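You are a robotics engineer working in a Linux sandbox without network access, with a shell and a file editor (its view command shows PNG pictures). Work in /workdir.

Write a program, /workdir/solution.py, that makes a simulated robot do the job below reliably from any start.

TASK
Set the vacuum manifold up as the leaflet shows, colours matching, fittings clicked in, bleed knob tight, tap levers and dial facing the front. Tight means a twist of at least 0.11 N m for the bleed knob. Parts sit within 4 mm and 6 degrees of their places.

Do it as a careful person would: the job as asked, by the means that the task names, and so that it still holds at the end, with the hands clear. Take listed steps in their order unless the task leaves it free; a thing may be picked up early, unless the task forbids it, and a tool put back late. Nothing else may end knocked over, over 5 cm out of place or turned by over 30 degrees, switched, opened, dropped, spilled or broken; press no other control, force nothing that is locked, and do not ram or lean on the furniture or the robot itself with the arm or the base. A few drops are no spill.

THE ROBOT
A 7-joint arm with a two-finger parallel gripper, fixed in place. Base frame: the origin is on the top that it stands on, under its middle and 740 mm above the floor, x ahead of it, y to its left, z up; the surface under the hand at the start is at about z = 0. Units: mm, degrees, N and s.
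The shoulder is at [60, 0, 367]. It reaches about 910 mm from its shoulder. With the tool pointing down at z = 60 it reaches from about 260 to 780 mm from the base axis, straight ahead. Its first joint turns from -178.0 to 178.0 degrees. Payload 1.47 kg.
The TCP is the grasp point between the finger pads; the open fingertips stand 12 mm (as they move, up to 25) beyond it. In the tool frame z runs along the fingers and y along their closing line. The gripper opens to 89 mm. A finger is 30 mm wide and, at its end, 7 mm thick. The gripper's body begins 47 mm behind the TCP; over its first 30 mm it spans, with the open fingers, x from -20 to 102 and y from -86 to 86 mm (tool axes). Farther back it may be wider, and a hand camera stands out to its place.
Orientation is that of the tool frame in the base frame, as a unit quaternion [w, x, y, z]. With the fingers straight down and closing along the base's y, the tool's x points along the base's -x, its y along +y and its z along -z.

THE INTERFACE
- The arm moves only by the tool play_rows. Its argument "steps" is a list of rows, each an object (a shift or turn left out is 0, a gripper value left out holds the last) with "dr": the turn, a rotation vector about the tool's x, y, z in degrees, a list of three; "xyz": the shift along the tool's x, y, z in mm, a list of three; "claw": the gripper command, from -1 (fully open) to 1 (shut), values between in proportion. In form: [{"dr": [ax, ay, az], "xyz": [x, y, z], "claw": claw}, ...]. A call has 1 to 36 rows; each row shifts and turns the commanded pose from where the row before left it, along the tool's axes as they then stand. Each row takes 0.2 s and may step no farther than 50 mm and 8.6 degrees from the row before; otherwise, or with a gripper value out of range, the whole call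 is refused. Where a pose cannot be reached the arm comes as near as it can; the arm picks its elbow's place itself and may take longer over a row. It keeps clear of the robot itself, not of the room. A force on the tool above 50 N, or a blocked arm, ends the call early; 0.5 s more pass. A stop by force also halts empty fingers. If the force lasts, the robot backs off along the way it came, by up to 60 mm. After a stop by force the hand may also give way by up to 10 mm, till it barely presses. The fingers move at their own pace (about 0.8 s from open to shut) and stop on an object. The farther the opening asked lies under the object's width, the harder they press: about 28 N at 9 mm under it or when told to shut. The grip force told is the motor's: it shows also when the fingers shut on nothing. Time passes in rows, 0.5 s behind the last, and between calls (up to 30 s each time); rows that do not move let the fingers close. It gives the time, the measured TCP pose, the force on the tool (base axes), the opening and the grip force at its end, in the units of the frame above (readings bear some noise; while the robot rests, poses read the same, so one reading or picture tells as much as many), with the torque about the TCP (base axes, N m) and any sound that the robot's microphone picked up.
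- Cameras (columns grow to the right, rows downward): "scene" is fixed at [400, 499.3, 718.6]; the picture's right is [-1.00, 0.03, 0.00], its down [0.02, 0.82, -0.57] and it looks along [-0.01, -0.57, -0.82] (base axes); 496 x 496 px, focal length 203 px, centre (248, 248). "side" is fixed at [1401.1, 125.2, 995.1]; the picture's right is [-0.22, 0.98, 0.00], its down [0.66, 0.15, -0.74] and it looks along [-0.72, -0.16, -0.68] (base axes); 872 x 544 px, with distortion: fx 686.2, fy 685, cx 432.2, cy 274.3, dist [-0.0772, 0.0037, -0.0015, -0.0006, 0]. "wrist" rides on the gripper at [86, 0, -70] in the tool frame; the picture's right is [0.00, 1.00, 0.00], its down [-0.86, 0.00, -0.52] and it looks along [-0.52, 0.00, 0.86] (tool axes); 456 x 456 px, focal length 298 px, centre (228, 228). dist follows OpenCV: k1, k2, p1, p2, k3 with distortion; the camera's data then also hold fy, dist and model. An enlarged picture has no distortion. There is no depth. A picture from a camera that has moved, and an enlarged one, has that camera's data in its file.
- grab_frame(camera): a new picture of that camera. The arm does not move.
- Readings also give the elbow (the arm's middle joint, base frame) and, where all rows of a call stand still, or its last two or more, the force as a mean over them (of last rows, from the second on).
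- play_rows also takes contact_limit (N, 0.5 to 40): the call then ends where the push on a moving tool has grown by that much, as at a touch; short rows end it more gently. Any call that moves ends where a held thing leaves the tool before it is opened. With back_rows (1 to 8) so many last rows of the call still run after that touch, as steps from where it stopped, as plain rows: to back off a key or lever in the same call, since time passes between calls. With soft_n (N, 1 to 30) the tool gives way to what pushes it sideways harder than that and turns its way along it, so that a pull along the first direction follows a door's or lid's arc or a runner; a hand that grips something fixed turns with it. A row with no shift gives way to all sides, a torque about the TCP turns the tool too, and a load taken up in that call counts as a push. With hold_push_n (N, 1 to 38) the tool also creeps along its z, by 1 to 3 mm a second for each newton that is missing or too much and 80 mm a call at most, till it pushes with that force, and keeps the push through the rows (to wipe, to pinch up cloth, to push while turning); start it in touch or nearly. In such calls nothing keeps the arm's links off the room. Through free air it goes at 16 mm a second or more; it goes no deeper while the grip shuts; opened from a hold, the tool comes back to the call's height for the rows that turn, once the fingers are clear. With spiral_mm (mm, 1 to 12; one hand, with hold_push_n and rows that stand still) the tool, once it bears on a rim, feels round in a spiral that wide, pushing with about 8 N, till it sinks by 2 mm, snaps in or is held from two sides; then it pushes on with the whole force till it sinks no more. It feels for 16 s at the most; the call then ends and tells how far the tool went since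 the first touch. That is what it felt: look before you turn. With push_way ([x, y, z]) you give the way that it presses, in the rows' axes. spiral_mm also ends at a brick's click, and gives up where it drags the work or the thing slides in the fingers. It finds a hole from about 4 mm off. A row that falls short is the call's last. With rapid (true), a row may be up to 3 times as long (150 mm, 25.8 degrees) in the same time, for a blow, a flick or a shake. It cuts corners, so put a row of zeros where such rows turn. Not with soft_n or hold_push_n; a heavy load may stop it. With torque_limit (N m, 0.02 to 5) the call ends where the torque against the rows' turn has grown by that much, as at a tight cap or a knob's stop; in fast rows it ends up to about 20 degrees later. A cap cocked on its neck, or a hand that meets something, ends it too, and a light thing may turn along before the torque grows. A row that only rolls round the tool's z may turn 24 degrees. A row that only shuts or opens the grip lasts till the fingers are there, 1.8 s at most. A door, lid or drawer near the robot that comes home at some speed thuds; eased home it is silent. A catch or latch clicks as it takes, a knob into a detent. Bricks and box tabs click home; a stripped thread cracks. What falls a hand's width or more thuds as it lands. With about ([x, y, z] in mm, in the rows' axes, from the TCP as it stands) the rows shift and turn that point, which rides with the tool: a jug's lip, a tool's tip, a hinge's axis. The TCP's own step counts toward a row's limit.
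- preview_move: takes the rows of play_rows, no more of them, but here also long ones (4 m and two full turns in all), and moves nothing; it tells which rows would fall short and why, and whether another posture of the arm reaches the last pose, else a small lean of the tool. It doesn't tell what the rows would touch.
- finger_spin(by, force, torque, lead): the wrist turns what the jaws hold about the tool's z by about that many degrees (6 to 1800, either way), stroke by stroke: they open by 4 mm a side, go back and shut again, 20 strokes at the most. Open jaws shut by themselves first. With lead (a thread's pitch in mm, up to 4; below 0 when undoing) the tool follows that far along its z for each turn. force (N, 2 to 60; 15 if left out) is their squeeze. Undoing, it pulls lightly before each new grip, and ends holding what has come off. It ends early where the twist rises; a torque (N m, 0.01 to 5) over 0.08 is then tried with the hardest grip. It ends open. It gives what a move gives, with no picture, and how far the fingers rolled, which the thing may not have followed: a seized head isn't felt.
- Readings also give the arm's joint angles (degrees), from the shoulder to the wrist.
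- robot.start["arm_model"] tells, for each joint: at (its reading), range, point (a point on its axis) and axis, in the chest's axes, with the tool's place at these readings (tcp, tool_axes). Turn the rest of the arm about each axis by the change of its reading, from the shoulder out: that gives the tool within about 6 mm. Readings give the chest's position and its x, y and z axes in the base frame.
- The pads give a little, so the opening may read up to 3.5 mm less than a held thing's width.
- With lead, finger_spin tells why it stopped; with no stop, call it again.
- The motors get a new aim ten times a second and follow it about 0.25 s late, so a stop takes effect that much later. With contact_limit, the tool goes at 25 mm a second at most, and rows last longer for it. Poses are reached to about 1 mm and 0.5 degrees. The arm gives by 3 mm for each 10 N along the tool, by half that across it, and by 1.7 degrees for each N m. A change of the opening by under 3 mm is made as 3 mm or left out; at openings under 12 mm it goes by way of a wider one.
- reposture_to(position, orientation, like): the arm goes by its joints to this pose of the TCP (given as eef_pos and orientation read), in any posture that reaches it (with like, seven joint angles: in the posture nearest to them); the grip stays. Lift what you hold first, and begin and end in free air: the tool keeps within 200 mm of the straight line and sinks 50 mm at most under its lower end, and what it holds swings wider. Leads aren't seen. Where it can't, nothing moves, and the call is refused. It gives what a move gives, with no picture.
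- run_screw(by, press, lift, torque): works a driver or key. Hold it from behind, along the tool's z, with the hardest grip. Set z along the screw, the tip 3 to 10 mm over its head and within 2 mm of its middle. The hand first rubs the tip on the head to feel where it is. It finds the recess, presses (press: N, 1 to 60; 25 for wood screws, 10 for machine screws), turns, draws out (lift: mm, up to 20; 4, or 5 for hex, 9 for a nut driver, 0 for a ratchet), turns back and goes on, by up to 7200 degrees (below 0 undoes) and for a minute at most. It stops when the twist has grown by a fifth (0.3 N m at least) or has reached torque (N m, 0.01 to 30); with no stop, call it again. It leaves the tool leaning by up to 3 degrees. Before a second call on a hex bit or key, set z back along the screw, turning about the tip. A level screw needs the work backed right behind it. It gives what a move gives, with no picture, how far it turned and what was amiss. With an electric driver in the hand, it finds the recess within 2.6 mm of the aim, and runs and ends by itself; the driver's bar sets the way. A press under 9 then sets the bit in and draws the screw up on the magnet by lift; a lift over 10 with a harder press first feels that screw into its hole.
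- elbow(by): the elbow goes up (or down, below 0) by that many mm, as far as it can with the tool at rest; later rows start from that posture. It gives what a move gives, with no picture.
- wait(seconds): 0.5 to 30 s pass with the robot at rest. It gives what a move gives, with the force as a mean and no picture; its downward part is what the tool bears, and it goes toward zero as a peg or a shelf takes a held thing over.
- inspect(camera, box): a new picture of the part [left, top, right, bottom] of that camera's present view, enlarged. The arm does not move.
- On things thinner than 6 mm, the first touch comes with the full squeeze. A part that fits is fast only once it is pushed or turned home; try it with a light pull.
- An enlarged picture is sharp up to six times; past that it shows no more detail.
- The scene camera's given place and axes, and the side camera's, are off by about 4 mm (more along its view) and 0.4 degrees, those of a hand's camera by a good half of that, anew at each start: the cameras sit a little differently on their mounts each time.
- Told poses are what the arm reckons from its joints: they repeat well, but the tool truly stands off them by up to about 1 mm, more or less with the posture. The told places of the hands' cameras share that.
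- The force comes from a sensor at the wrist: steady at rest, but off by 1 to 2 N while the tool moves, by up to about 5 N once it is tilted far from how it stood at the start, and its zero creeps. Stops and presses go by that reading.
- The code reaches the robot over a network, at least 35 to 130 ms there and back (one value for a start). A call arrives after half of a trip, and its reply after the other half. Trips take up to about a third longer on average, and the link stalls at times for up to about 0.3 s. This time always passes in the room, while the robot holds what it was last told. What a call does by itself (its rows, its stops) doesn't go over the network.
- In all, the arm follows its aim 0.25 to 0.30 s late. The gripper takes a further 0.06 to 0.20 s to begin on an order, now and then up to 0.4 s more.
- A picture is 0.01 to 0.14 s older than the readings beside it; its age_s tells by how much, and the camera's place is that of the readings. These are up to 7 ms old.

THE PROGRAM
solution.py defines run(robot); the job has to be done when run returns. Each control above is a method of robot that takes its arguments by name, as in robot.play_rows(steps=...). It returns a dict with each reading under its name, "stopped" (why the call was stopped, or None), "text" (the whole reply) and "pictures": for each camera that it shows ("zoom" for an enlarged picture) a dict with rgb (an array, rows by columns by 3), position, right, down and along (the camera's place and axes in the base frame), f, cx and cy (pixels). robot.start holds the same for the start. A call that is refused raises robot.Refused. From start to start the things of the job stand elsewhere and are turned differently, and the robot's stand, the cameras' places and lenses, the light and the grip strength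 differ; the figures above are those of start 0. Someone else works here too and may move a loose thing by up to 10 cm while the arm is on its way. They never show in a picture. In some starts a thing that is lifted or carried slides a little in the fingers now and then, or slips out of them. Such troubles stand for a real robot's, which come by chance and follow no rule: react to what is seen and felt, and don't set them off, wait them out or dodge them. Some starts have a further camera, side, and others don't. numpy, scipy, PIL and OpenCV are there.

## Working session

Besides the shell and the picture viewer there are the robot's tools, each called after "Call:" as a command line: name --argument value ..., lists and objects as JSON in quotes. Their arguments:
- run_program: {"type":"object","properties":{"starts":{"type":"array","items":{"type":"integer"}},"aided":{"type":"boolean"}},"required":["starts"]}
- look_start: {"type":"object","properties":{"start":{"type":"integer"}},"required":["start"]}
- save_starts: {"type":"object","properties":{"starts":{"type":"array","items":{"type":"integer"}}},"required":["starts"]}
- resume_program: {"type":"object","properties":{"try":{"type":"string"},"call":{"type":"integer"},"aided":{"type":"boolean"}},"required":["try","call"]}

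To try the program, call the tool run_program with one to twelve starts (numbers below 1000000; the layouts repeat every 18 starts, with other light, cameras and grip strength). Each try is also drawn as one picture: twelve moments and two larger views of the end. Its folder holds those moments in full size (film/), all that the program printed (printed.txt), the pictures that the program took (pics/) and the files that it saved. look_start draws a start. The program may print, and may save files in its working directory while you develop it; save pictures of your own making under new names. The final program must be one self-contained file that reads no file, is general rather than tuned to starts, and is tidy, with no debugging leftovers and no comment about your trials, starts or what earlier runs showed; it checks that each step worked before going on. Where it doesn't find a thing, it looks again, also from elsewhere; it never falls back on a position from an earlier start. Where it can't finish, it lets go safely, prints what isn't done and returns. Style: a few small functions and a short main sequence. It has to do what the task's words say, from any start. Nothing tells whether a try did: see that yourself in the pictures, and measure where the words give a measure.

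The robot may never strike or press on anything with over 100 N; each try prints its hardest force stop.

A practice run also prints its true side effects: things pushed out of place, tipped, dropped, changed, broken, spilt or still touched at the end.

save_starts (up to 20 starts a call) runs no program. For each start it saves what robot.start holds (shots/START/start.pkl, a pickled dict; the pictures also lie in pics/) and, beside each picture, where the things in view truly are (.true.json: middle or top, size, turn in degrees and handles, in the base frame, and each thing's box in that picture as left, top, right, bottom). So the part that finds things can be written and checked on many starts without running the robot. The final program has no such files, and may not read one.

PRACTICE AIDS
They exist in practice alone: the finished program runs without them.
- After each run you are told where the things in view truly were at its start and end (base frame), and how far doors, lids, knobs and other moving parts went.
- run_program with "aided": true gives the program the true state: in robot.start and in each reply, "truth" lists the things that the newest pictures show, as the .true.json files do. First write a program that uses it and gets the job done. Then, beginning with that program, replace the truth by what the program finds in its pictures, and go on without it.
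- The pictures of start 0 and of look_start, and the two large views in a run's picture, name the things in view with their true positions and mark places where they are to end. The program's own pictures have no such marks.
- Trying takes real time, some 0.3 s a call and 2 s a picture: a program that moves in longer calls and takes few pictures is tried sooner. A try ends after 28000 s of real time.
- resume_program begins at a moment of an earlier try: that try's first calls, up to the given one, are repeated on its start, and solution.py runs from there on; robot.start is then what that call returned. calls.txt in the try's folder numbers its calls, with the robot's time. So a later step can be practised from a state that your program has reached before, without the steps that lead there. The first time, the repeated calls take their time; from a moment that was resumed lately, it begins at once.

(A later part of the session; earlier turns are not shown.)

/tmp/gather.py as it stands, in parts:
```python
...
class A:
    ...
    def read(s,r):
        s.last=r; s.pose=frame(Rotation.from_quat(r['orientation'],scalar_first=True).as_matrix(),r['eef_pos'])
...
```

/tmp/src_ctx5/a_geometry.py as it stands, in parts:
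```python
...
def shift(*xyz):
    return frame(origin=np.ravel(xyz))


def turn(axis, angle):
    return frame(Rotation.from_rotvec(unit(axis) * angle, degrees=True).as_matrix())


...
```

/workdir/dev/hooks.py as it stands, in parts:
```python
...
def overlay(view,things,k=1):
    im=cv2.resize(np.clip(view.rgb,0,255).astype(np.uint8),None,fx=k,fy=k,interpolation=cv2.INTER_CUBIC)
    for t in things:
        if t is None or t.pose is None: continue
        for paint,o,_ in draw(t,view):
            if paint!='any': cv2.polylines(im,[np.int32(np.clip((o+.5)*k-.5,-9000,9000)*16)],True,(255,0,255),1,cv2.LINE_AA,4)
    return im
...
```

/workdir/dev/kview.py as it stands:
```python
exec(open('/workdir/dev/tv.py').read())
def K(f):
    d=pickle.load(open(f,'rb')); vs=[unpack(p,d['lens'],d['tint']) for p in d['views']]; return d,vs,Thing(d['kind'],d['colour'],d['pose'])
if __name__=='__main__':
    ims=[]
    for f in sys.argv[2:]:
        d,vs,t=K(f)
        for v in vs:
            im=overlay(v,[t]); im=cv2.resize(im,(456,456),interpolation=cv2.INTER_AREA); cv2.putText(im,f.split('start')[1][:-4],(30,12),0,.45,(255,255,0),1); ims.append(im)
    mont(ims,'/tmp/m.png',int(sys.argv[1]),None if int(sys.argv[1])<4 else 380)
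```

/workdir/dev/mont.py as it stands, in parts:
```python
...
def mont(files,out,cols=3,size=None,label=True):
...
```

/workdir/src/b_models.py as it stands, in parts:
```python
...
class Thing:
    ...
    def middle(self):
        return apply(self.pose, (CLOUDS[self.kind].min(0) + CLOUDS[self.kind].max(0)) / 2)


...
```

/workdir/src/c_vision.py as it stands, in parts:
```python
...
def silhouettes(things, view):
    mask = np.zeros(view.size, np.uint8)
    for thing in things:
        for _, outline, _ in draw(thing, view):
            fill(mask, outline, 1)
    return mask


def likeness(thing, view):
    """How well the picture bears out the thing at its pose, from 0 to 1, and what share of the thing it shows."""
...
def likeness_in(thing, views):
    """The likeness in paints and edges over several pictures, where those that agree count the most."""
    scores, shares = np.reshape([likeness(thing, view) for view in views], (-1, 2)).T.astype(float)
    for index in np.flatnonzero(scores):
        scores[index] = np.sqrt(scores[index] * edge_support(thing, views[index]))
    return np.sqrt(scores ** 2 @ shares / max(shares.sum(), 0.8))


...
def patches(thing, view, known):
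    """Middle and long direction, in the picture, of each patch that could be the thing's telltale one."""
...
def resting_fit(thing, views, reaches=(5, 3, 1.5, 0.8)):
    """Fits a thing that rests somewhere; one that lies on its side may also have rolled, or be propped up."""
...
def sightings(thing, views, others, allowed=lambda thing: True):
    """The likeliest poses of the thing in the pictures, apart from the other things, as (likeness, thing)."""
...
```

```bash
cd /workdir; sed -n 121,128p /tmp/log5.txt; echo ======3; head -88 /tmp/log3.txt | cut -c1-120; echo ======6; head -88 /tmp/log6.txt | cut -c1-120
```

```text
    hover lik 0.91 shown 1.00
    held 0.59 SLID [-2.3  4.2 -1.9] 0.83
    held 0.82 
    down [ 0.8 -0.1 11.3] F [-0.3 -0.5  0.4] w 9.2 stops so far: 1, the hardest at 50 N | row 5: touch
    down [-0.4  0.3 11.4] F [-0.1  0.2  0.4] w 9.2 stops so far: 1, the hardest at 50 N | row 4: touch
    seen [ 0.7  0.1  0.4 -0.  -0.7  0. ] lik 0.81 2
    pushed to 0.7 lean [-0.  0.  0.] SNAP
    seen [ 0.3  0.1 -0.7 -0.2 -0.2  0. ] lik 0.80 2
======3
stock missing ['carrier'] lens [ 0.16  0.28 -2.19 -0.06 -0.17  0.02]
  host manifold [ 0.1 -0.2 -0.1] lik 0.88 2
    seen [ 2.2 -2.1  0.4 -0.   0.  -0.1] lik 0.10 2
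Trying again: the carrier is nowhere to be seen.
  (setback at #148)
  host manifold [-0.3  0.1  0. ] lik 0.91 2
    seen [ 1.7 -2.3 -3.1  0.  -0.1 -0.2] lik 0.11 2
Trying again: the carrier is nowhere to be seen.
  (setback at #229)
  host manifold [0.  0.1 0. ] lik 0.91 2
    seen [ 2.2 -2.5 -1.2  0.  -0.  -0.2] lik 0.10 2
Trying again: the carrier is nowhere to be seen.
  (setback at #310)
  host manifold [ 0.  -0.1  0. ] lik 0.91 2
    seen [ 3.1 -2.3 -2.  -0.  -0.  -0.1] lik 0.11 2
Trying again: the carrier is nowhere to be seen.
  (setback at #391)
  host manifold [-0.1 -0.1  0. ] lik 0.91 2
    seen [ 2.1 -2.2 -1.7 -0.  -0.1 -0.1] lik 0.10 2
Trying again: the carrier is nowhere to be seen.
  (setback at #472)
  host manifold [-0.   0.1 -0. ] lik 0.91 2
    seen [ 2.2 -2.  -1.3 -0.  -0.  -0. ] lik 0.11 2
Trying again: the carrier is nowhere to be seen.
  (setback at #553)
  host manifold [0.1 0.1 0. ] lik 0.91 2
    seen [ 2.4 -2.3 -0.1 -0.   0.  -0.2] lik 0.10 2
Trying again: the carrier is nowhere to be seen.
  (setback at #634)
  host manifold [-0.2 -0.2 -0. ] lik 0.91 2
    seen [ 2.3 -2.2 -1.  -0.  -0.  -0.2] lik 0.11 2
Trying again: the carrier is nowhere to be seen.
  (setback at #715)
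  host manifold [ 0.2  0.1 -0. ] lik 0.91 2
    seen [ 2.  -2.1 -1.  -0.  -0.  -0.1] lik 0.11 2
Trying again: the carrier is nowhere to be seen.
  (setback at #796)
FAILED carrier
  host manifold [-0.2  0.1 -0. ] lik 0.92 2
lid #813 direct slants 0 0 w 58 72 lik 0.93 at [-208.   -2.   32.]
    hover lik 0.95 shown 0.95
    held 0.79 
    down [ 1.   0.3 -0.1] F [-0.5 -0.2 -2.3] w 57.9 row 9: touch
    seen [ 0.7  0.2 -0.4 -0.  -0.1 -0.1] lik 0.95 2
  host manifold [-0.2 -0.   0. ] lik 0.77 2
knob #857 direct slants 38 16 w 27.6 41.6 lik 0.68 at [  44. -154.   11.]
    hover lik 0.72 shown 1.00
    held 0.16 SLID [ -4.3  -1.7 -20.1] 0.82
    held 0.79 
    down [-10.3  -0.7   9. ] F [-0.3 -0.3  0. ] w 27.3 row 4: touch
    down [-0.6 -0.   8.7] F [-0.5 -0.6  0.5] w 27.3 row 3: touch
    down [0.5 0.4 8.5] F [-0.7 -0.5  0.7] w 27.3 row 4: touch
    held 0.78 
    down [ 0.5 -1.4  9. ] F [-0.7 -0.6  0.6] w 27.3 row 4: touch
    down [2.  2.2 9.6] F [ 1.   1.3 -1.2] w 27.3 row 4: touch
    down [-2.2  1.3 10.1] F [-0.6 -0.5  0.6] w 27.3 row 3: touch
    down [ 2.2 -0.9  9.9] F [-0.6 -0.1  0.5] w 27.3 row 3: touch
    held 0.26 SLID [-3.6 -1.3  0.8] 0.86
    held 0.85 
    down [-0.   0.1  8.9] F [-1.  -3.   0.5] w 27.3 row 4: touch
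    down [-0.3  0.7  8.4] F [-2.7 -1.7  0.9] w 27.3 row 2: touch
    seen [ 0.6  1.8  6.9  0.5 -1.6 -0. ] lik 0.88 2
    tight after 47  F [-0.5 -0.5  0.2] w 41.7 fingers rolled: 20.0 | strokes: 2 | stopped: the twist at the wrist rose t
    seen [ 0.2  0.3  0.8 -2.8 -0.5 -0. ] lik 0.70 2
  host manifold [-0.3  1.   0.1] lik 0.78 2
nipple #1085 direct slants 52 38 w 9 23 lik 0.89 at [ 212. -244.    8.]
    hover lik 0.94 shown 1.00
    held 0.61 SLID [-0.6  2.2  0.9] 0.79
    down [ 1.1 -0.2 11.6] F [-0.5 -0.5  0.5] w 9.3 row 4: touch
    down [-1.1  1.   1. ] F [-1.6  0.   1.1] w 9.3 row 8: touch
    seen [-0.1 -0.   0.8  0.4  0.5  0. ] lik 0.80 2
    pushed to 0.5 lean [ 0. -0.  0.] SNAP
    seen [-0.1  0.1 -0.6  0.2  0.1 -0. ] lik 0.79 2
  host manifold [-0.2 -0.   0. ] lik 0.62 2
gauge #1172 direct slants 38 52 w 40 54 lik 0.83 at [   4. -212.   11.]
    hover lik 0.72 shown 1.00
    held 0.85 
    down [-0.7 -0.5  1.6] F [-0.2 -0.9  0.9] w 39.9 row 7: touch
    seen [   0.8    1.1    1.1    2.3    1.3 -134.9] lik 0.68 2
    turned [-0.9  0.4 -0.2] F [ 0.5 -2.2  0. ] w 21.9 
    seen [ -3.6   1.7   1.9   1.2   5.5 -34.6] lik 0.82 2
    turned [0.2 0.5 0.2] F [ 0.2 -0.2  2.7] w 21.9 
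    seen [ 1.  -1.   1.5 -0.6 -1.2  0.2] lik 0.78 2
    pushed to 0.4 lean [-0.  0.  0.] SNAP
    seen [ 1.  -0.9  0.3 -0.6 -1.1  0. ] lik 0.77 2
  host lid [ 0.4 -0.7 -0.3] lik 0.97 2
red tap #1293 direct slants 0 0 w 22 36 lik 0.85 at [245.  23.  27.]
    hover lik 0.88 shown 1.00
======6
stock missing [] lens [-1.89 -1.04  5.57  0.14 -0.1   0.03]
  host manifold [-0.1 -0.   0. ] lik 0.91 2
carrier #111 direct slants 0 0 w 16 30 lik 0.82 at [-290.   -9.   38.]
    hover lik 0.85 shown 1.00
    held 0.82 
    down [ 0.2  0.4 -0.2] F [-0.3 -0.1 -0.1] w 13.7 row 11: touch
    seen [-0.   0.7 -0.3  0.   0.1 -0. ] lik 0.89 2
  host carrier [ 0.2 -0.2 -0. ] lik 0.84 2
red vial #159 direct slants 0 0 w 18.6 32.6 lik 0.86 at [214.  97.  30.]
    hover lik 0.98 shown 1.00
    held 0.90 
    down [ 0.3  0.3 23.8] F [-0.7 -0.8  0.4] w 18.5 row 4: touch
    down [-0.8  0.  23.7] F [-0.3 -0.4  0. ] w 18.5 row 5: touch
    held 0.93 
    down [ 1.4 -0.1 26.1] F [-0.4 -0.2 -0.1] w 18.5 row 4: touch
    down [ 0.4  1.  25.4] F [-0.3 -0.4 -0.6] w 18.5 row 4: touch
    down [-0.  -1.8 22.7] F [ 0.   0.  -0.4] w 18.5 row 5: touch
    down [ 2.   0.7 26.7] F [-0.3  0.3 -0.4] w 18.5 row 3: touch
    held 0.82 SLID [-1.3 -0.5 -1.6] 0.96
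    down [-2.2  2.1 28.2] F [-0.5  0.1  0.6] w 18.5 row 3: touch
    down [ 1.1 -2.4 23.6] F [-0.2 -0.6 -0.3] w 18.5 row 5: touch
    down [ 1.3  2.5 28.2] F [-0.2 -0.2  0.1] w 18.5 row 3: touch
    down [-1.4 -0.9 26.3] F [-0.4 -0.1 -0.2] w 18.5 row 4: touch
    held 0.93 
    down [ 3.1  0.6 27.5] F [ 0.1 -0.1  0.5] w 18.5 row 4: touch
    down [-1.4  2.8 27.4] F [ 0.  -0.4  0.1] w 18.5 row 3: touch
    down [-0.6 -2.8 23. ] F [ 0.1  0.1 -0.4] w 18.5 row 5: touch
Trying again: the red vial does not go in.
  (setback at #285)
    held 0.92 
  host carrier [-1.2 -2.9  0. ] lik 0.70 2
red vial #319 direct slants 0 0 w 18.6 32.6 lik 0.88 at [213.  97.  30.]
    hover lik 0.98 shown 1.00
    held 0.80 
    down [ 0.9  0.  -0.5] F [-0.6 -0.3 -0.1] w 18.0 row 10: touch
  host carrier [ 0.8 -0.  -0. ] lik 0.69 2
yellow vial #354 DETOUR slants 38 38 w 18.6 32.6 lik 0.94 at [448. -77.  30.]
    hover lik 0.98 shown 1.00
    held 0.76 
  host carrier [ 0.1 -0.2  0.1] lik 0.68 2
yellow vial #393 direct slants 0 0 w 18.6 32.6 lik 0.92 at [ 301. -281.   30.]
    hover lik 0.98 shown 1.00
    held 0.92 
    down [ 0.5  0.9 23.4] F [ 0.2  0.  -0.5] w 18.5 row 4: touch
    down [-0.4  0.5 -0.4] F [-0.1 -0.4  0.1] w 18.5 row 11: touch
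  host carrier [-0.4  1.2 -0.1] lik 0.74 2
green vial #442 direct slants 0 0 w 18.6 32.6 lik 0.91 at [150.  89.  30.]
    hover lik 0.98 shown 1.00
    held 0.86 
    down [ 0.4  0.9 24. ] F [-0.4 -0.2  0.3] w 18.0 row 5: touch
    down [-1.1 -0.3 23.8] F [-0.1 -0.4 -0.4] w 18.0 row 5: touch
    held 0.86 
    down [ 1.7 -1.4 23.9] F [-0.2 -0.2  0.7] w 18.0 row 4: touch
    down [ 0.3  0.7 26. ] F [-0.6  0.  -0.3] w 18.0 row 4: touch
    down [-0.6 -1.7 23.2] F [-0.2 -0.4 -0.3] w 18.0 row 5: touch
    down [ 1.7  0.3 22.9] F [-0.2  0.3  0. ] w 18.0 row 5: touch
    held 0.61 
    down [-1.3  1.4 23.3] F [-0.3 -0.2  1.1] w 18.0 row 5: touch
    down [ 0.5 -2.3 23.3] F [0.2 0.1 0.6] w 17.5 row 5: touch
    down [ 1.2  2.  27.3] F [-0.6  0.1  0.4] w 17.5 row 3: touch
    down [-1.5 -0.6 22.6] F [-0.1 -0.3  0.1] w 17.5 row 5: touch
    held 0.39 
    down [ 3.1 -1.4 -1. ] F [-0.5  0.3  1. ] w 17.5 row 10: touch
  host carrier [ 2.7 -0.9  0. ] lik 0.66 2
blue vial #575 direct slants 0 0 w 18.6 32.6 lik 0.92 at [ 146. -159.   30.]
    hover lik 0.98 shown 1.00
    held 0.86 
    down [ 0.6 -0.3 26. ] F [0.1 0.  0.2] w 18.5 row 4: touch
    down [-1.1  0.  26. ] F [0.  0.2 0. ] w 18.5 row 4: touch
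    held 0.87 
    down [ 0.4 -1.  27. ] F [ 0.3  0.2 -0.2] w 18.5 row 3: touch
    down [-0.7  1.6 26.6] F [ 0.3  0.2 -0.2] w 18.5 row 4: touch
    down [-1.1 -1.  26.3] F [ 0.5  0.2 -0.3] w 18.5 row 4: touch
    down [ 2.5  0.6 27.7] F [-0.2  0.   0.8] w 18.5 row 3: touch
    held 0.81 
    down [-2.4  0.2 25.6] F [ 0.2 -0.1  0.3] w 18.5 row 4: touch
    down [ 2.  -1.8 27.7] F [0.2 0.1 0.6] w 18.5 row 4: touch
    down [ 1.5  2.7 27.6] F [0.  0.3 0.7] w 18.5 row 4: touch
    down [-2.1 -0.3 -0.6] F [0.1 0.4 0.7] w 18.5 row 10: touch
  host manifold [-0.1  0.1 -0. ] lik 0.75 2
lid #688 direct slants 0 0 w 58 72 lik 0.94 at [-195.   12.   32.]
    hover lik 0.96 shown 1.00
    held 0.85 
    down [ 0.1  0.2 -0.1] F [-0.1 -0.1 -1.7] w 58.1 row 9: touch
    seen [ 0.   0.4 -0.   0.   0.   0. ] lik 0.97 2
  host manifold [ 0.3 -0.2  0. ] lik 0.78 2
knob #731 direct slants 0 0 w 27.6 41.6 lik 0.86 at [ 124. -117.   14.]
    hover lik 0.71 shown 1.00
```

```bash
cd /workdir; echo ======8; head -92 /tmp/log8.txt | cut -c1-120; echo ======13; head -112 /tmp/log13.txt | cut -c1-120
```

```text
======8
stock missing [] lens [ 1.93  2.49  8.54  0.09 -0.08  0.18]
  host manifold [ 0.  -0.1 -0. ] lik 0.90 2
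carrier #107 direct slants 15 15 w 16 30 lik 0.86 at [-308.  -79.   38.]
    hover lik 0.89 shown 0.97
    held 0.51 SLID [ 0.1  0.5 -1.1] 0.81
    down [-0.5  0.2 -0.1] F [-0.1  0.  -0.6] w 14.0 row 11: touch
    seen [-0.  -0.4 -0.3  0.  -0.1  0.1] lik 0.94 2
  host carrier [-0.1  0.3 -0. ] lik 0.93 2
red vial #154 direct slants 0 0 w 18.6 32.6 lik 0.87 at [419.  81.  30.]
    hover lik 0.97 shown 1.00
    held 0.72 
    down [-2.9  0.1 25.8] F [ 0.1 -0.4 -0.4] w 17.2 row 4: touch
    down [ 0.1 -0.3  0. ] F [ 0.2 -0.4  0.4] w 17.2 row 10: touch
  host carrier [-0.4  0.3  0. ] lik 0.88 2
yellow vial #199 direct slants 0 0 w 18.6 32.6 lik 0.93 at [-167. -222.   30.]
    hover lik 0.98 shown 1.00
    held 0.92 
    down [-0.2 -0.6 -0. ] F [ 0.1 -0.7  0. ] w 18.4 row 10: touch
  host carrier [ 0.1 -0.3 -0. ] lik 0.86 2
green vial #236 direct slants 0 0 w 18.6 32.6 lik 0.93 at [208.  95.  30.]
    hover lik 0.98 shown 1.00
    held 0.78 
    down [-1.2  1.  25.6] F [ 0.4 -0.9 -0.3] w 17.2 row 4: touch
    down [-0.1 -1.1 -0.1] F [ 0.2 -1.   0.2] w 17.2 row 11: touch
  host carrier [ 0.3  0.1 -0.3] lik 0.86 2
blue vial #282 direct slants 0 0 w 18.6 32.6 lik 0.90 at [46. 95. 30.]
    hover lik 0.97 shown 1.00
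    held 0.77 
    down [-0.4  0.4  0. ] F [ 0.1 -1.2  0.1] w 17.2 row 10: touch
  host manifold [-0.2  0.3 -0. ] lik 0.81 2
lid #317 direct slants 0 0 w 58 72 lik 0.95 at [-190.  -42.   32.]
    hover lik 0.96 shown 0.94
    held 0.49 SLID [ 1.   0.2 -0.1] 0.92
    down [-0.5 -0.1  0.3] F [ 0.2 -0.9 -2.9] w 58.0 row 9: touch
    seen [-0.5  0.  -0.7 -0.  -0.  -0. ] lik 0.97 2
  host manifold [-0.2 -0.3  0. ] lik 0.82 2
knob #361 direct slants 0 0 w 27.6 41.6 lik 0.83 at [  86. -132.   14.]
    hover lik 0.75 shown 1.00
    held 0.66 
    down [-11.7   0.8   6.8] F [ 0.7 -0.8 -0.3] w 27.6 row 4: touch
    down [-0.1 -0.1  6.5] F [ 0.4 -1.1 -0.1] w 27.6 row 4: touch
    down [-0.4  0.1  6.5] F [ 0.7 -0.9 -0.1] w 27.6 row 3: touch
    seen [ 0.2  0.4  7.1  0.7 -1.  -0. ] lik 0.91 2
    tight after 47  F [ 0.9 -0.8 -1.1] w 41.6 fingers rolled: 21.0 | strokes: 2 | stopped: the twist at the wrist rose t
    seen [ 0.7 -1.   0.8 -2.1 -0.9 -0. ] lik 0.71 2
  host manifold [ 0.6  0.1 -0.1] lik 0.80 2
nipple #524 DETOUR slants 30 30 w 47 61 lik 0.91 at [-94.  74.   8.]
    hover lik 0.95 shown 1.00
    held 0.52 
  host manifold [-0.1  0.1 -0. ] lik 0.79 2
nipple #564 direct slants 52 38 w 9 23 lik 0.90 at [-210. -145.    8.]
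    hover lik 0.92 shown 1.00
    held 0.55 SLID [-0.   2.6  2.5] 0.85
    held 0.82 
    down [0.8 0.7 1.7] F [-0.5 -1.3  0.9] w 9.2 row 8: touch
    seen [-0.7  0.5  1.2  1.3  1.  -0. ] lik 0.82 2
    pushed to 0.4 lean [-0.  0.  0.] SNAP
    seen [-0.6  0.4 -0.2  0.9  0.7  0. ] lik 0.81 2
  host manifold [ 0.1 -0.1  0.1] lik 0.65 2
gauge #638 direct slants 38 52 w 40 54 lik 0.85 at [  76. -204.   11.]
    hover lik 0.73 shown 1.00
    held 0.72 
    down [-0.8  0.3  1. ] F [-0.1 -0.8  0.6] w 40.0 row 7: touch
    seen [ -3.7   1.8   1.5   6.9  -2.3 149.9] lik 0.72 2
    turned [-0.5 -0.5  0.6] F [-0.8  3.4 -0.5] w 22.1 
    seen [ 2.6  2.7  1.6  2.1 -4.9 49.8] lik 0.70 2
    turned [-0.   0.   1.7] F [ 2.7  1.8 -0.7] w 22.1 
    seen [-0.1 -0.6  1.4 -0.5 -0.7 -0.9] lik 0.78 2
    pushed to 0.1 lean [0. 0. 0.] SNAP
    seen [-1.6 -0.4  0.4 -0.2  1.6 -1. ] lik 0.79 2
  host lid [-0.4  0.3 -0. ] lik 0.96 2
red tap #759 direct slants 0 0 w 22 36 lik 0.85 at [245.  21.  27.]
    hover lik 0.85 shown 1.00
    held 0.80 
    down [-0.9  0.4  7. ] F [ 0.6 -1.1 -0.5] w 22.3 row 4: touch
    seen [-0.3 -1.   2.  -0.3 -0.3 -0.8] lik 0.78 2
    pushed to 0.3 lean [ 0. -0.  0.] SNAP
    seen [ 0.2 -0.6  0.7  0.3 -0.7 -0.5] lik 0.80 2
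  host lid [ 0.4 -0.3  0.2] lik 0.93 2
yellow tap #838 direct slants 0 0 w 22 36 lik 0.83 at [245. -31.  27.]
    hover lik 0.86 shown 1.00
    held 0.83 
    down [-0.4 -0.1  1.1] F [ 0.5 -1.1  0.4] w 22.1 row 6: touch
    seen [-1.5 -0.3  1.7 -0.4  0.3 -0.4] lik 0.81 2
    pushed to 0.3 lean [ 0. -0.  0.] SNAP
    seen [-0.6  0.1  0.9  0.4 -0.7  0.2] lik 0.81 2
  host lid [-0.5 -0.  -0. ] lik 0.94 2
green tap #911 DETOUR slants 8 8 w 14.6 28.6 lik 0.78 at [279. -75.  11.]
    hover lik 0.75 shown 1.00
Trying again: the hand was held up (stopped in row 4: the force on the tool changed by as much as was asked; the command
  (setback at #917)
  host lid [-0.  -0.1  0. ] lik 0.93 2
======13
stock missing [] lens [-1.    0.41  4.7  -0.07 -0.08 -0.06]
  host manifold [ 0.1 -0.1 -0. ] lik 0.92 2
carrier #96 direct slants 15 15 w 16 30 lik 0.75 at [-297.  -35.   38.]
    hover lik 0.78 shown 1.00
    held 0.27 SLID [ 1.9  2.8 -0.5] 0.88
    held 0.86 
    down [ 0.7  0.4 -0.7] F [ 0.  -0.7  0.2] w 14.0 row 11: touch
    seen [ 0.4 -0.  -0.5  0.  -0.  -0.1] lik 0.81 2
  host carrier [0.2 0.1 0. ] lik 0.75 2
red vial #147 direct slants 0 0 w 18.6 32.6 lik 0.85 at [-119.   67.   30.]
    hover lik 0.97 shown 1.00
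    held 0.90 
    down [-0.5  0.8 -0. ] F [-0.5  0.   0.2] w 18.4 row 10: touch
  host carrier [0.  0.4 0.1] lik 0.80 2
yellow vial #187 direct slants 0 0 w 18.6 32.6 lik 0.91 at [375. -28.  30.]
    hover lik 0.97 shown 1.00
    held 0.69 
    down [ 0.4  0.8 24.1] F [-0.4 -0.2 -0.2] w 18.0 row 5: touch
    down [-0.1 -0.2  0.4] F [0.  0.  0.1] w 18.0 row 10: touch
  host carrier [-0.1 -0.9  0.3] lik 0.77 2
green vial #233 direct slants 15 15 w 18.6 32.6 lik 0.88 at [438.  -4.  30.]
    hover lik 0.96 shown 1.00
    held 0.31 
    down [ 0.2 -0.1 24.1] F [-0.3  0.  -0.1] w 18.4 row 4: touch
    down [-1.3 -0.4 24.2] F [-0.5 -0.3  0. ] w 18.4 row 4: touch
    held 0.33 
    down [ 0.9 -0.2 26.5] F [-0.2 -0.5 -0.3] w 18.4 row 4: touch
    down [-1.2  1.7 28.1] F [-0.7 -0.7 -0.5] w 18.4 row 3: touch
    down [-0.8 -1.9 24.3] F [-0.1  0.1 -0.1] w 18.4 row 4: touch
    down [ 1.7  0.1 26.2] F [-0.8 -0.5  0.1] w 18.4 row 4: touch
    held 0.28 
    down [-1.9  2.  27.5] F [-0.3 -0.6 -0.9] w 18.4 row 4: touch
    down [ 1.  -1.6 23.8] F [-0.4 -0.6  0. ] w 18.4 row 4: touch
    down [ 1.5  2.6 28.1] F [-0.2 -0.4 -0.1] w 18.4 row 3: touch
    down [-3.   0.1 26.7] F [-0.2 -0.7 -1. ] w 18.4 row 4: touch
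    held 0.31 
    down [ 3.2 -1.2 27.9] F [-0.2 -0.2 -0.2] w 18.4 row 3: touch
    down [-2.1  3.3 27.9] F [-0.2  0.   0. ] w 18.4 row 3: touch
    down [-1.4 -3.3 25.9] F [-0.3 -0.3 -0.8] w 18.0 row 4: touch
Trying again: the green vial does not go in.
  (setback at #349)
    held 0.37 
  host carrier [-1.5 -0.9 -0.9] lik 0.75 2
green vial #381 direct slants 15 15 w 18.6 32.6 lik 0.88 at [438.  -5.  30.]
    hover lik 0.97 shown 1.00
    held 0.52 
    down [ 0.5 -0.4 24.4] F [-0.1  0.4 -0.3] w 18.4 row 4: touch
    down [-0.4 -0.6  0.4] F [-0.2 -0.2 -0.2] w 18.0 row 10: touch
  host carrier [ 0.7 -1.4  0.6] lik 0.62 2
blue vial #426 direct slants 0 0 w 18.6 32.6 lik 0.86 at [103.  99.  30.]
    hover lik 0.98 shown 1.00
    held 0.76 
    down [ 0.8  1.1 23.6] F [-0.2 -0.3 -1. ] w 18.4 row 4: touch
    down [-0.8 -0.1 24. ] F [-0.2  0.1 -1. ] w 18.4 row 4: touch
    held 0.73 
    down [ 1.8  0.1 27.2] F [-0.1 -0.2 -0.9] w 18.4 row 4: touch
    down [ 0.4  1.6 23.8] F [-0.1 -0.3 -0.1] w 18.4 row 4: touch
    down [-1.1 -0.4 23.5] F [ 1.5  0.4 -0.4] w 18.4 row 5: touch
    down [ 2.6  1.3 27.5] F [-0.3  0.3 -0.4] w 18.4 row 3: touch
    held 0.67 
    down [-1.2  1.  -0.5] F [-0.1 -0.1 -0.8] w 18.4 row 10: touch
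  host manifold [ 0.1  0.2 -0. ] lik 0.73 2
lid #515 direct slants 0 0 w 58 72 lik 0.93 at [-205.  -10.   32.]
    hover lik 0.96 shown 0.94
    held 0.85 
    down [ 0.6 -0.5  0.4] F [ 0.1  0.1 -3. ] w 58.0 row 9: touch
    seen [ 0.7 -0.3 -0.7 -0.  -0.1  0.2] lik 0.96 2
  host manifold [-0.2 -0.1  0. ] lik 0.76 2
knob #560 direct slants 0 0 w 27.6 41.6 lik 0.85 at [  -3. -159.   25.]
    hover lik 0.69 shown 1.00
    held 0.50 SLID [-2.2  1.  -0.9] 0.86
    held 0.78 
    down [-11.2  -0.2   6.5] F [ 0.1  0.2 -0.2] w 27.2 row 5: touch
    down [-0.   0.1  6.3] F [-0.1  0.3 -0.6] w 27.2 row 4: touch
    down [ 0.4 -0.4  6.7] F [ 0.  -1.  -0.1] w 27.2 row 3: touch
    seen [ 1.2 -0.7  7.3 -2.3 -0.3 -0. ] lik 0.84 2
    tight after 47  F [-0.1  0.4 -0.2] w 42.0 fingers rolled: 11.0 | strokes: 2 | stopped: the twist at the wrist rose t
    seen [ 0.6 -1.4  0.4 -1.3 -0.6  0. ] lik 0.72 2
  host manifold [ 0.8 -0.8 -0.1] lik 0.76 2
nipple #733 direct slants 46 45 w 9 17 lik 0.90 at [ 122. -129.    8.]
    hover lik 0.73 shown 0.40
    held 0.51 SLID [-0.4  1.  -0.3] 0.78
    down [-0.5  0.4  1. ] F [-0.4  0.3  0.7] w 9.6 row 7: touch
    seen [-0.7  0.6  0.7  0.8  0.9 -0. ] lik 0.83 2
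    pushed to 0.8 lean [ 0. -0.  0.] SNAP
    seen [-1.5  0.8 -0.2  1.2  1.7  0. ] lik 0.80 2
  host manifold [-0.2  0.1  0. ] lik 0.62 2
gauge #817 DETOUR slants 0 0 w 40 54 lik 0.82 at [28. 96. 11.]
    hover lik 0.79 shown 1.00
    held 0.67 
  host manifold [0.2 0.2 0. ] lik 0.61 2
gauge #857 direct slants 52 38 w 40 54 lik 0.85 at [ 196. -280.   11.]
    hover lik 0.81 shown 1.00
    held 0.67 
    down [-0.5 -0.2  1. ] F [-0.3  0.3  0. ] w 39.6 row 7: touch
    seen [   0.2    0.7    1.2    1.     0.9 -135.1] lik 0.69 2
    turned [-0.8 -0.5 -0.1] F [-3.2  4.   5.1] w 22.0 
    seen [ -3.5   0.8   2.1   1.1   4.8 -34.4] lik 0.83 2
    turned [-0.2 -0.1 -0.2] F [0.4 2.8 0. ] w 22.0 
    seen [-1.4 -1.   1.5 -0.3  1.7 -0.2] lik 0.79 2
    pushed to 0.4 lean [ 0. -0.  0.] SNAP
    seen [-1.5 -1.2  0.2 -0.6  1.9 -0. ] lik 0.79 2
  host lid [-0.8  0.1 -0.4] lik 0.98 2
red tap #974 direct slants 0 0 w 22 36 lik 0.83 at [241.  58.  27.]
    hover lik 0.85 shown 1.00
    held 0.68 
    down [ 0.5 -0.1  1.5] F [-0.3  0.2  0.4] w 22.4 row 6: touch
    seen [-0.2  0.2  2.  -0.5 -0.1  1.7] lik 0.79 2
    pushed to 1.1 lean [0. 0. 0.] SNAP
    seen [ 0.4 -0.3  0.9 -0.8 -1.   1.6] lik 0.84 2
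  host lid [-0.1  0.1  0. ] lik 0.93 2
yellow tap #1048 direct slants 0 0 w 22 36 lik 0.85 at [243.   6.  27.]
```

```bash
cd /workdir
rm -f /tmp/m.png; python3 dev/kview.py 4 $(ls runs/037_start6/k*host_carrier* | head -5) $(ls runs/037_start13/k*host_carrier* | sed -n 3,5p)
```

```text
(no output)
```

View /tmp/m.png

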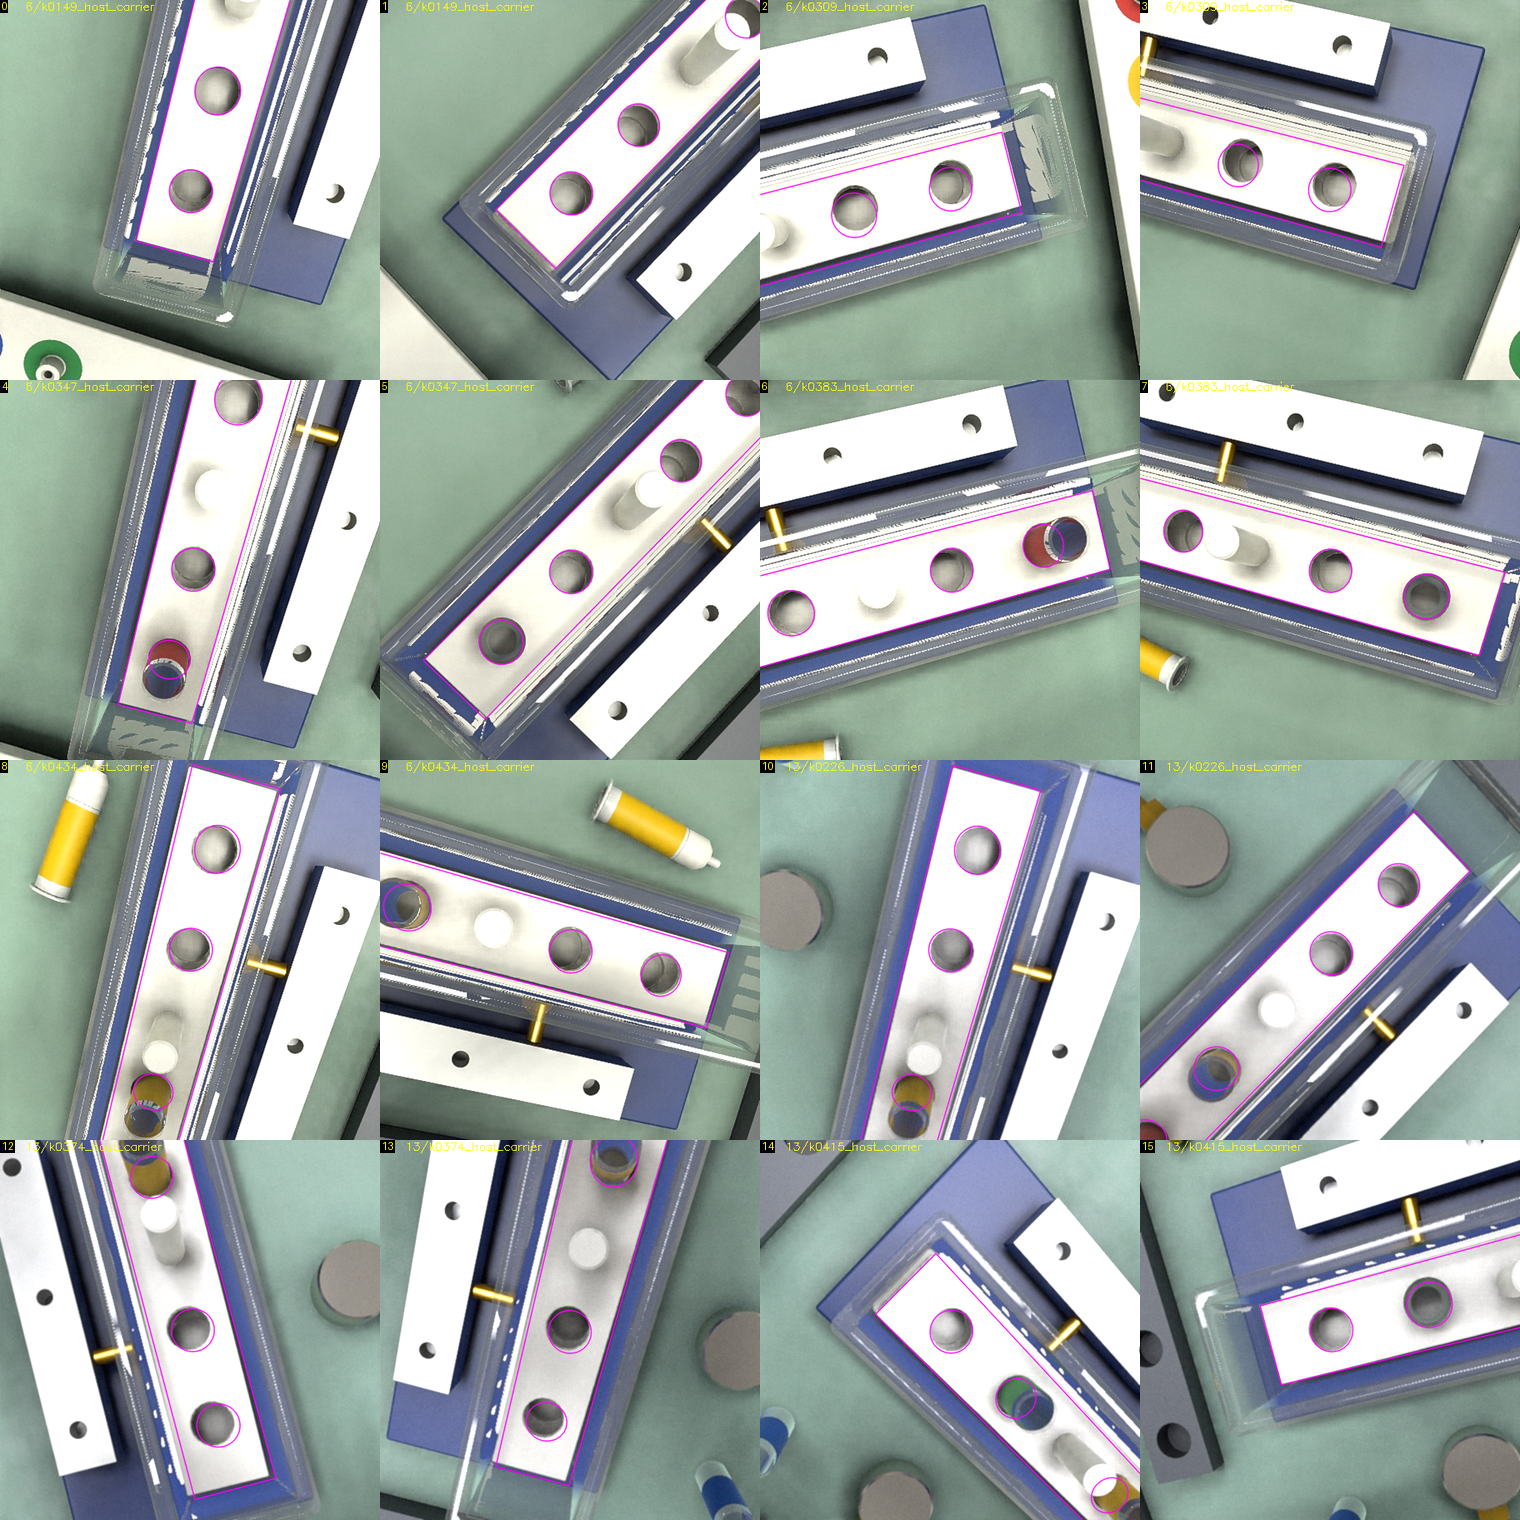

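```bash
cd /workdir; grep -v '^$' runs/037_start6/printed.txt | sed -n 8,75p | cut -c1-110; grep -v '^$' runs/037_start13/printed.txt | sed -n 15,50p | cut -c1-110; python3 - <<'P'
import re,collections
L=[l.split() for l in open('/workdir/runs/037_start13/calls.txt')]
t=collections.Counter(); n=collections.Counter(); p=0
for a in L: d=float(a[1])-p; p=float(a[1]); t[a[3]]+=d; n[a[3]]+=1
for k in t: print(k,n[k],round(t[k]),round(t[k]/n[k],2))
p=float(L[1046][1])
for a in L[1047:1123]: print(a[3][:4],round(float(a[1])-p,1),end='; '); p=float(a[1])
P
```

```text
  host carrier [ 0.2 -0.2 -0. ] lik 0.84 2
red vial #159 direct slants 0 0 w 18.6 32.6 lik 0.86 at [214.  97.  30.]
    hover lik 0.98 shown 1.00
    held 0.90 
    down [ 0.3  0.3 23.8] F [-0.7 -0.8  0.4] w 18.5 row 4: touch
      . [0.4 0.2 3.2] [-0.2 -0.1 -0.1] [-1.1 -0.  -2.2]  
      . [-1.5  0.   8. ] [-0.2 -0.1 -0.1] [-1.8  0.2 -4.4]  
      . [0.1 0.8 0.1] [-0.4  0.1  0. ] eased  
    down [-0.8  0.  23.7] F [-0.3 -0.4  0. ] w 18.5 row 5: touch
      . [0.1 0.  4. ] [-0.1  0.  -0.1] [-1.1 -0.  -2.2]  
      . [-0.6 -1.   7.9] [-0.1  0.1 -0.1] [-2.  -0.1 -4.4]  
      . [-0.2  0.1  0.5] [-0.5  0.5 -0.1] eased  
    held 0.93 
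    down [ 1.4 -0.1 26.1] F [-0.4 -0.2 -0.1] w 18.5 row 4: touch
      . [-0.7  1.   3.7] [-0.1 -0.2 -0.1] [-1.1 -0.  -2.2]  
      . [ 0.2 -0.4  3.2] [-1.3  0.2 -2.7] [-2.5  0.8 -4.4]  
      . [-0.2  0.6  6. ] [-1.4  0.1 -2.7] [-2.2  0.3 -6.6]  
      . [ 0.3  0.2 -0.1] [-1.3 -0.1 -2.7] eased  
    down [ 0.4  1.  25.4] F [-0.3 -0.4 -0.6] w 18.5 row 4: touch
      . [-0.1  0.3  0. ] [-1.1  0.2 -2. ] [-1.1 -0.  -2.2]  
      . [-0.1  0.3  0.3] [-1.  0. -4.] [-1.2 -0.1 -4.4]  
      . [-0.1  0.4  0.2] [-1.3  0.2 -6.3] [-1.3  0.1 -6.6]  
      . [0.1 0.1 0.1] [-1.1  0.1 -8.2] [-1.2  0.1 -8.8]  
      . [0.3 0.1 0.5] [ -1.3   0.  -10.1] [ -1.1   0.  -11. ]  
      . [-0.1  0.   0.2] [ -1.    0.2 -11.9] [ -0.7   0.1 -13.2]  
      . [-0.1  0.4  0.2] [ -1.1   0.  -14.7] [ -0.9  -0.2 -15.4]  
      . [-0.1  0.3  0. ] [ -1.1   0.  -14.5] eased  
    down [-0.  -1.8 22.7] F [ 0.   0.  -0.4] w 18.5 row 5: touch
      . [ 0.2 -1.   4. ] [ 0.1 -0.1  0. ] [-1.1 -0.  -2.2]  
      . [ 0.2 -0.2  7.5] [-0.1 -0.1  0. ] [-2.2 -0.5 -4.4]  
      . [-0.7 -0.5  1. ] [-1.  0.  0.] eased  
    down [ 2.   0.7 26.7] F [-0.3  0.3 -0.4] w 18.5 row 3: touch
      . [-0.6 -0.3  0.1] [-0.7 -0.8 -2. ] [-1.1 -0.  -2.2]  
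      . [ 0.1 -0.4 -0.3] [-1.7  0.1 -4.3] [-1.9  0.6 -4.4]  
      . [ 0.  -0.7  0.2] [-1.8  0.1 -6.5] [-1.2  0.2 -6.6]  
      . [-0.3 -0.7  0.2] [-0.9 -0.8 -9. ] [-0.5 -0.3 -8.8]  
      . [ 0.  -0.7  0.1] [ -0.4  -0.8 -10.9] [ -0.9   0.  -11. ]  
      . [ 0.  -0.5  0.1] [ -1.4   0.  -13.1] [ -1.6   0.4 -13.2]  
      . [-0.1 -0.7  0.1] [ -1.4   0.  -13.1] eased  
    held 0.82 SLID [-1.3 -0.5 -1.6] 0.96
    down [-2.2  2.1 28.2] F [-0.5  0.1  0.6] w 18.5 row 3: touch
      . [0.2 0.  2.5] [-0.5 -0.1 -0.1] [-1.1 -0.  -2.2]  
      . [-1.4 -0.1  7.4] [-0.4 -0.1 -0.1] [-1.6  0.  -4.4]  
      . [-0.1 -0.3 -0.4] [-0.9  0.2 -0.1] eased  
    down [ 1.1 -2.4 23.6] F [-0.2 -0.6 -0.3] w 18.5 row 5: touch
      . [0.4 0.4 0.1] [-1.1  0.2 -1.7] [-1.1 -0.  -2.2]  
      . [-0.4  0.9  0. ] [-1.   0.1 -3.7] [-0.9  0.  -4.4]  
      . [ 0.   0.3 -0.4] [-1.1  0.1 -6.5] [-1.2  0.4 -6.6]  
      . [-0.2  0.5 -0.1] [-1.   0.1 -8.8] [-1.2  0.5 -8.8]  
      . [ 0.4  0.5 -0.2] [ -1.9   0.9 -10.9] [ -1.4   0.7 -11. ]  
      . [-0.4  0.4 -0.4] [ -0.9  -0.2 -12.8] [ -0.5   0.1 -13.2]  
      . [-0.4  0.1 -0.5] [ -1.   -0.1 -12.8] eased  
    down [ 1.3  2.5 28.2] F [-0.2 -0.2  0.1] w 18.5 row 3: touch
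      . [0.4 0.1 3.2] [-0.4  0.   0. ] [-1.1 -0.  -2.2]  
      . [-1.   0.   7.7] [-0.3  0.  -0.1] [-1.6  0.  -4.4]  
      . [0.  0.  0.5] [-1.2 -0.2 -0.1] eased  
    down [-1.4 -0.9 26.3] F [-0.4 -0.1 -0.2] w 18.5 row 4: touch
      . [ 1.4 -1.6  0. ] [-1.1  0.  -1.5] [-1.1 -0.  -2.2]  
      . [ 0.4 -1.6  2.8] [-0.9 -0.4 -2.7] [-0.3 -1.  -4.4]  
      . [-1.6  0.5  9.6] [-0.5 -0.7 -2.8] [-0.2 -1.6 -6.6]  
      . [0.9 0.  0.5] [-0.8 -0.6 -2.7] eased  
    held 0.93 
    down [ 3.1  0.6 27.5] F [ 0.1 -0.1  0.5] w 18.5 row 4: touch
      . [-0.1  0.   2.9] [-0.3  0.   0. ] [-1.1 -0.  -2.2]  
      . [-1.7  0.2  7.9] [-0.2  0.  -0.1] [-2.  -0.  -4.4]  
      . [-0.5  0.3  0.1] [-1.1  0.   0.1] eased  
    down [-1.4  2.8 27.4] F [ 0.  -0.4  0.1] w 18.5 row 3: touch
      . [-1.2  1.2  3.9] [ 0.  -0.1 -0.1] [-1.1 -0.  -2.2]  
yellow vial #187 direct slants 0 0 w 18.6 32.6 lik 0.91 at [375. -28.  30.]
    hover lik 0.97 shown 1.00
    held 0.69 
    down [ 0.4  0.8 24.1] F [-0.4 -0.2 -0.2] w 18.0 row 5: touch
      . [0.5 0.2 0.1] [-0.8  0.  -2.2] [-1.1  0.1 -2.2]  
      . [ 0.4  0.  -0.2] [-1.1  0.3 -4.5] [-1.1  0.3 -4.4]  
      . [ 0.2  0.1 -0.2] [-1.1  0.  -6.3] [-0.9  0.  -6.6]  
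      . [ 0.4  0.  -0.1] [-1.   0.  -8.5] [-0.7  0.2 -8.8]  
      . [ 0.2 -0.2  0.1] [ -0.9   0.1 -10.8] [ -0.6   0.2 -11. ]  
      . [0.  0.4 0.2] [ -0.7   0.1 -13.2] [ -0.7   0.1 -13.2]  
      . [0.  0.4 0.1] [ -0.8   0.1 -13.2] eased  
    down [-0.1 -0.2  0.4] F [0.  0.  0.1] w 18.0 row 10: touch
  host carrier [-0.1 -0.9  0.3] lik 0.77 2
green vial #233 direct slants 15 15 w 18.6 32.6 lik 0.88 at [438.  -4.  30.]
    hover lik 0.96 shown 1.00
    held 0.31 
    down [ 0.2 -0.1 24.1] F [-0.3  0.  -0.1] w 18.4 row 4: touch
      . [-0.3 -0.2  3.8] [-0.1 -0.1 -0.1] [-1.1  0.2 -2.2]  
      . [-0.7 -0.3  7.9] [-0.2 -0.1 -0.1] [-2.2  0.4 -4.4]  
      . [-0.3 -0.5 -0.8] [-0.4 -0.1 -0.2] eased  
    down [-1.3 -0.4 24.2] F [-0.5 -0.3  0. ] w 18.4 row 4: touch
      . [-0.3  0.   3.9] [ 0.  -0.1  0. ] [-1.1  0.2 -2.2]  
      . [-0.6  0.   7.9] [ 0.  -0.1  0. ] [-2.3  0.5 -4.4]  
      . [ 0.  -0.2 -0.1] [-0.2 -0.1  0. ] eased  
    held 0.33 
    down [ 0.9 -0.2 26.5] F [-0.2 -0.5 -0.3] w 18.4 row 4: touch
      . [-0.1  0.  -0.4] [-1.1 -0.1 -2.4] [-1.1  0.2 -2.2]  
      . [-0.5 -0.1 -0.3] [-1.1  0.  -4.3] [-1.1  0.5 -4.4]  
      . [-0.2  0.3 -0.3] [-1.7  0.1 -6.3] [-1.4  0.6 -6.6]  
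      . [-0.9 -0.2 -0.3] [-1.2  1.1 -8.8] [-0.9  0.9 -8.8]  
      . [-0.3 -0.1 -0.2] [ -1.1  -0.2 -10.9] [ -1.3  -0.1 -11. ]  
      . [-0.1  0.3 -0.5] [ -1.2   0.  -13. ] [ -1.5   0.2 -13.2]  
      . [-0.1  0.2 -0.4] [ -1.2   0.  -13. ] eased  
    down [-1.2  1.7 28.1] F [-0.7 -0.7 -0.5] w 18.4 row 3: touch
      . [-0.8 -0.6  2.5] [-1.3 -0.8 -1.7] [-1.1  0.2 -2.2]  
      . [-1.5 -1.6  5.3] [-1.2 -0.6 -1.8] [-1.3  0.8 -4.4]  
play_rows 493 929 1.88
reposture_to 339 656 1.94
wait 139 206 1.48
inspect 169 43 0.25
finger_spin 48 295 6.15
repo 1.9; repo 1.8; repo 1.8; repo 1.7; wait 1.3; insp 0.4; play 3.3; play 1.8; play 1.4; play 1.6; play 1.6; repo 2.3; repo 1.7; wait 1.2; insp 0.3; play 2.6; play 1.9; play 1.5; play 1.9; play 1.2; play 1.6; repo 2.5; wait 1.3; insp 0.2; repo 2.2; repo 2.3; repo 1.8; repo 1.9; wait 1.2; insp 0.3; play 4.7; repo 1.6; play 2.6; play 2.3; play 1.0; play 1.0; play 1.0; play 1.0; play 1.1; play 1.0; play 1.6; play 2.0; play 1.8; repo 2.3; repo 1.8; repo 1.8; repo 1.8; wait 1.3; insp 0.3; repo 2.4; repo 1.9; repo 1.8; repo 1.9; wait 1.2; insp 0.3; play 1.6; repo 2.2; repo 1.9; repo 2.1; wait 1.2; insp 0.3; repo 1.9; wait 1.3; insp 0.3; repo 2.2; repo 1.8; wait 1.3; insp 0.2; repo 2.1; repo 1.7; repo 1.7; repo 1.7; wait 1.3; insp 0.3; play 4.2; repo 2.0; 
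```

```bash
cd /workdir; cat > /tmp/c1.py <<'P'
__name__='x'; exec(open('/workdir/dev/kview.py').read())
import resource
def rss(t): print(t,resource.getrusage(resource.RUSAGE_SELF).ru_maxrss//1024,'MB')
rss('import')
d,vs,t=K(glob.glob('runs/037_start3/k*stock*')[0]); rss('views')
c=Thing('carrier',pose=shift(102,284,0)@turn(Z,85))
r=sightings(Thing('carrier'),vs,[t]); print([(float(round(s,2)),o.middle().round().tolist()) for s,o in r]); rss('sight')
c=resting_fit(c,vs[:1]); print([likeness(c,v) for v in vs],likeness_in(c,vs))
for v in vs: print(list(patches(c,v,silhouettes([t],v))))
ims=[overlay(vs[0],[c]),np.uint8(np.repeat(vs[0].paints['white'][...,None],3,2)*255)]
mont(ims,'/tmp/m.png',2,760)
P
rm -f /tmp/m.png; OMP_NUM_THREADS=1 python3 -u /tmp/c1.py; ls runs/037_start3/pics | head -70 | tr '\n' ' '
```

```text
import 88 MB
views 461 MB
[(0.28, [105.0, 314.0, 38.0]), (0.28, [105.0, 314.0, 38.0]), (0.13, [569.0, 248.0, 38.0]), (0.13, [569.0, 248.0, 38.0])]
sight 463 MB
[(np.float64(0.5678332226847342), np.float64(1.0)), (np.float64(0.29976149104515054), np.float64(0.6743119266055045)), (0, 0), (0, 0), (0, 0), (np.float64(0.5726926370039999), np.float64(0.5596330275229358))] 0.532182349085531
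[(array([457.23, 902.01]), np.float64(59.74276154774075)), (array([474.06, 654.  ]), np.float64(0.6744644017437526)), (array([ 42.26, 457.52]), np.float64(-36.46531957152733)), (array([507.02, 258.56]), np.float64(84.800531601636))]
[(array([402.12, 313.01]), np.float64(0.8136281574000738)), (array([173.59, 155.79]), np.float64(-89.26346466664721)), (array([43.28, 97.7 ]), np.float64(86.0169695305042))]
[(array([114.97, 502.32]), np.float64(0.789650649309448)), (array([346.31, 259.81]), np.float64(89.24900220104743))]
[(array([352.3 , 894.26]), np.float64(-56.2596069277859)), (array([308.93, 615.49]), np.float64(87.278476061306)), (array([ 33.42, 586.71]), np.float64(13.51765196695278))]
[]
[(array([186.68, 453.15]), np.float64(0.6612105885946867)), (array([161.67,  40.7 ]), np.float64(70.92476525744064))]
000_scene.json 000_scene.png 000_side.json 000_side.png 000_wrist.json 000_wrist.png 007_zoom.json 007_zoom.png 008_zoom.json 008_zoom.png 009_zoom.json 009_zoom.png 010_zoom.json 010_zoom.png 012_zoom.json 012_zoom.png 013_zoom.json 013_zoom.png 014_zoom.json 014_zoom.png 015_zoom.json 015_zoom.png 019_zoom.json 019_zoom.png 025_zoom.json 025_zoom.png 030_zoom.json 030_zoom.png 038_zoom.json 038_zoom.png 042_zoom.json 042_zoom.png 043_zoom.json 043_zoom.png 044_zoom.json 044_zoom.png 045_zoom.json 045_zoom.png 048_zoom.json 048_zoom.png 049_zoom.json 049_zoom.png 050_zoom.json 050_zoom.png 051_zoom.json 051_zoom.png 055_zoom.json 055_zoom.png 056_zoom.json 056_zoom.png 057_zoom.json 057_zoom.png 058_zoom.json 058_zoom.png 063_zoom.json 063_zoom.png 064_zoom.json 064_zoom.png 065_zoom.json 065_zoom.png 066_zoom.json 066_zoom.png 069_zoom.json 069_zoom.png 070_zoom.json 070_zoom.png 071_zoom.json 071_zoom.png 072_zoom.json 072_zoom.png 
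```

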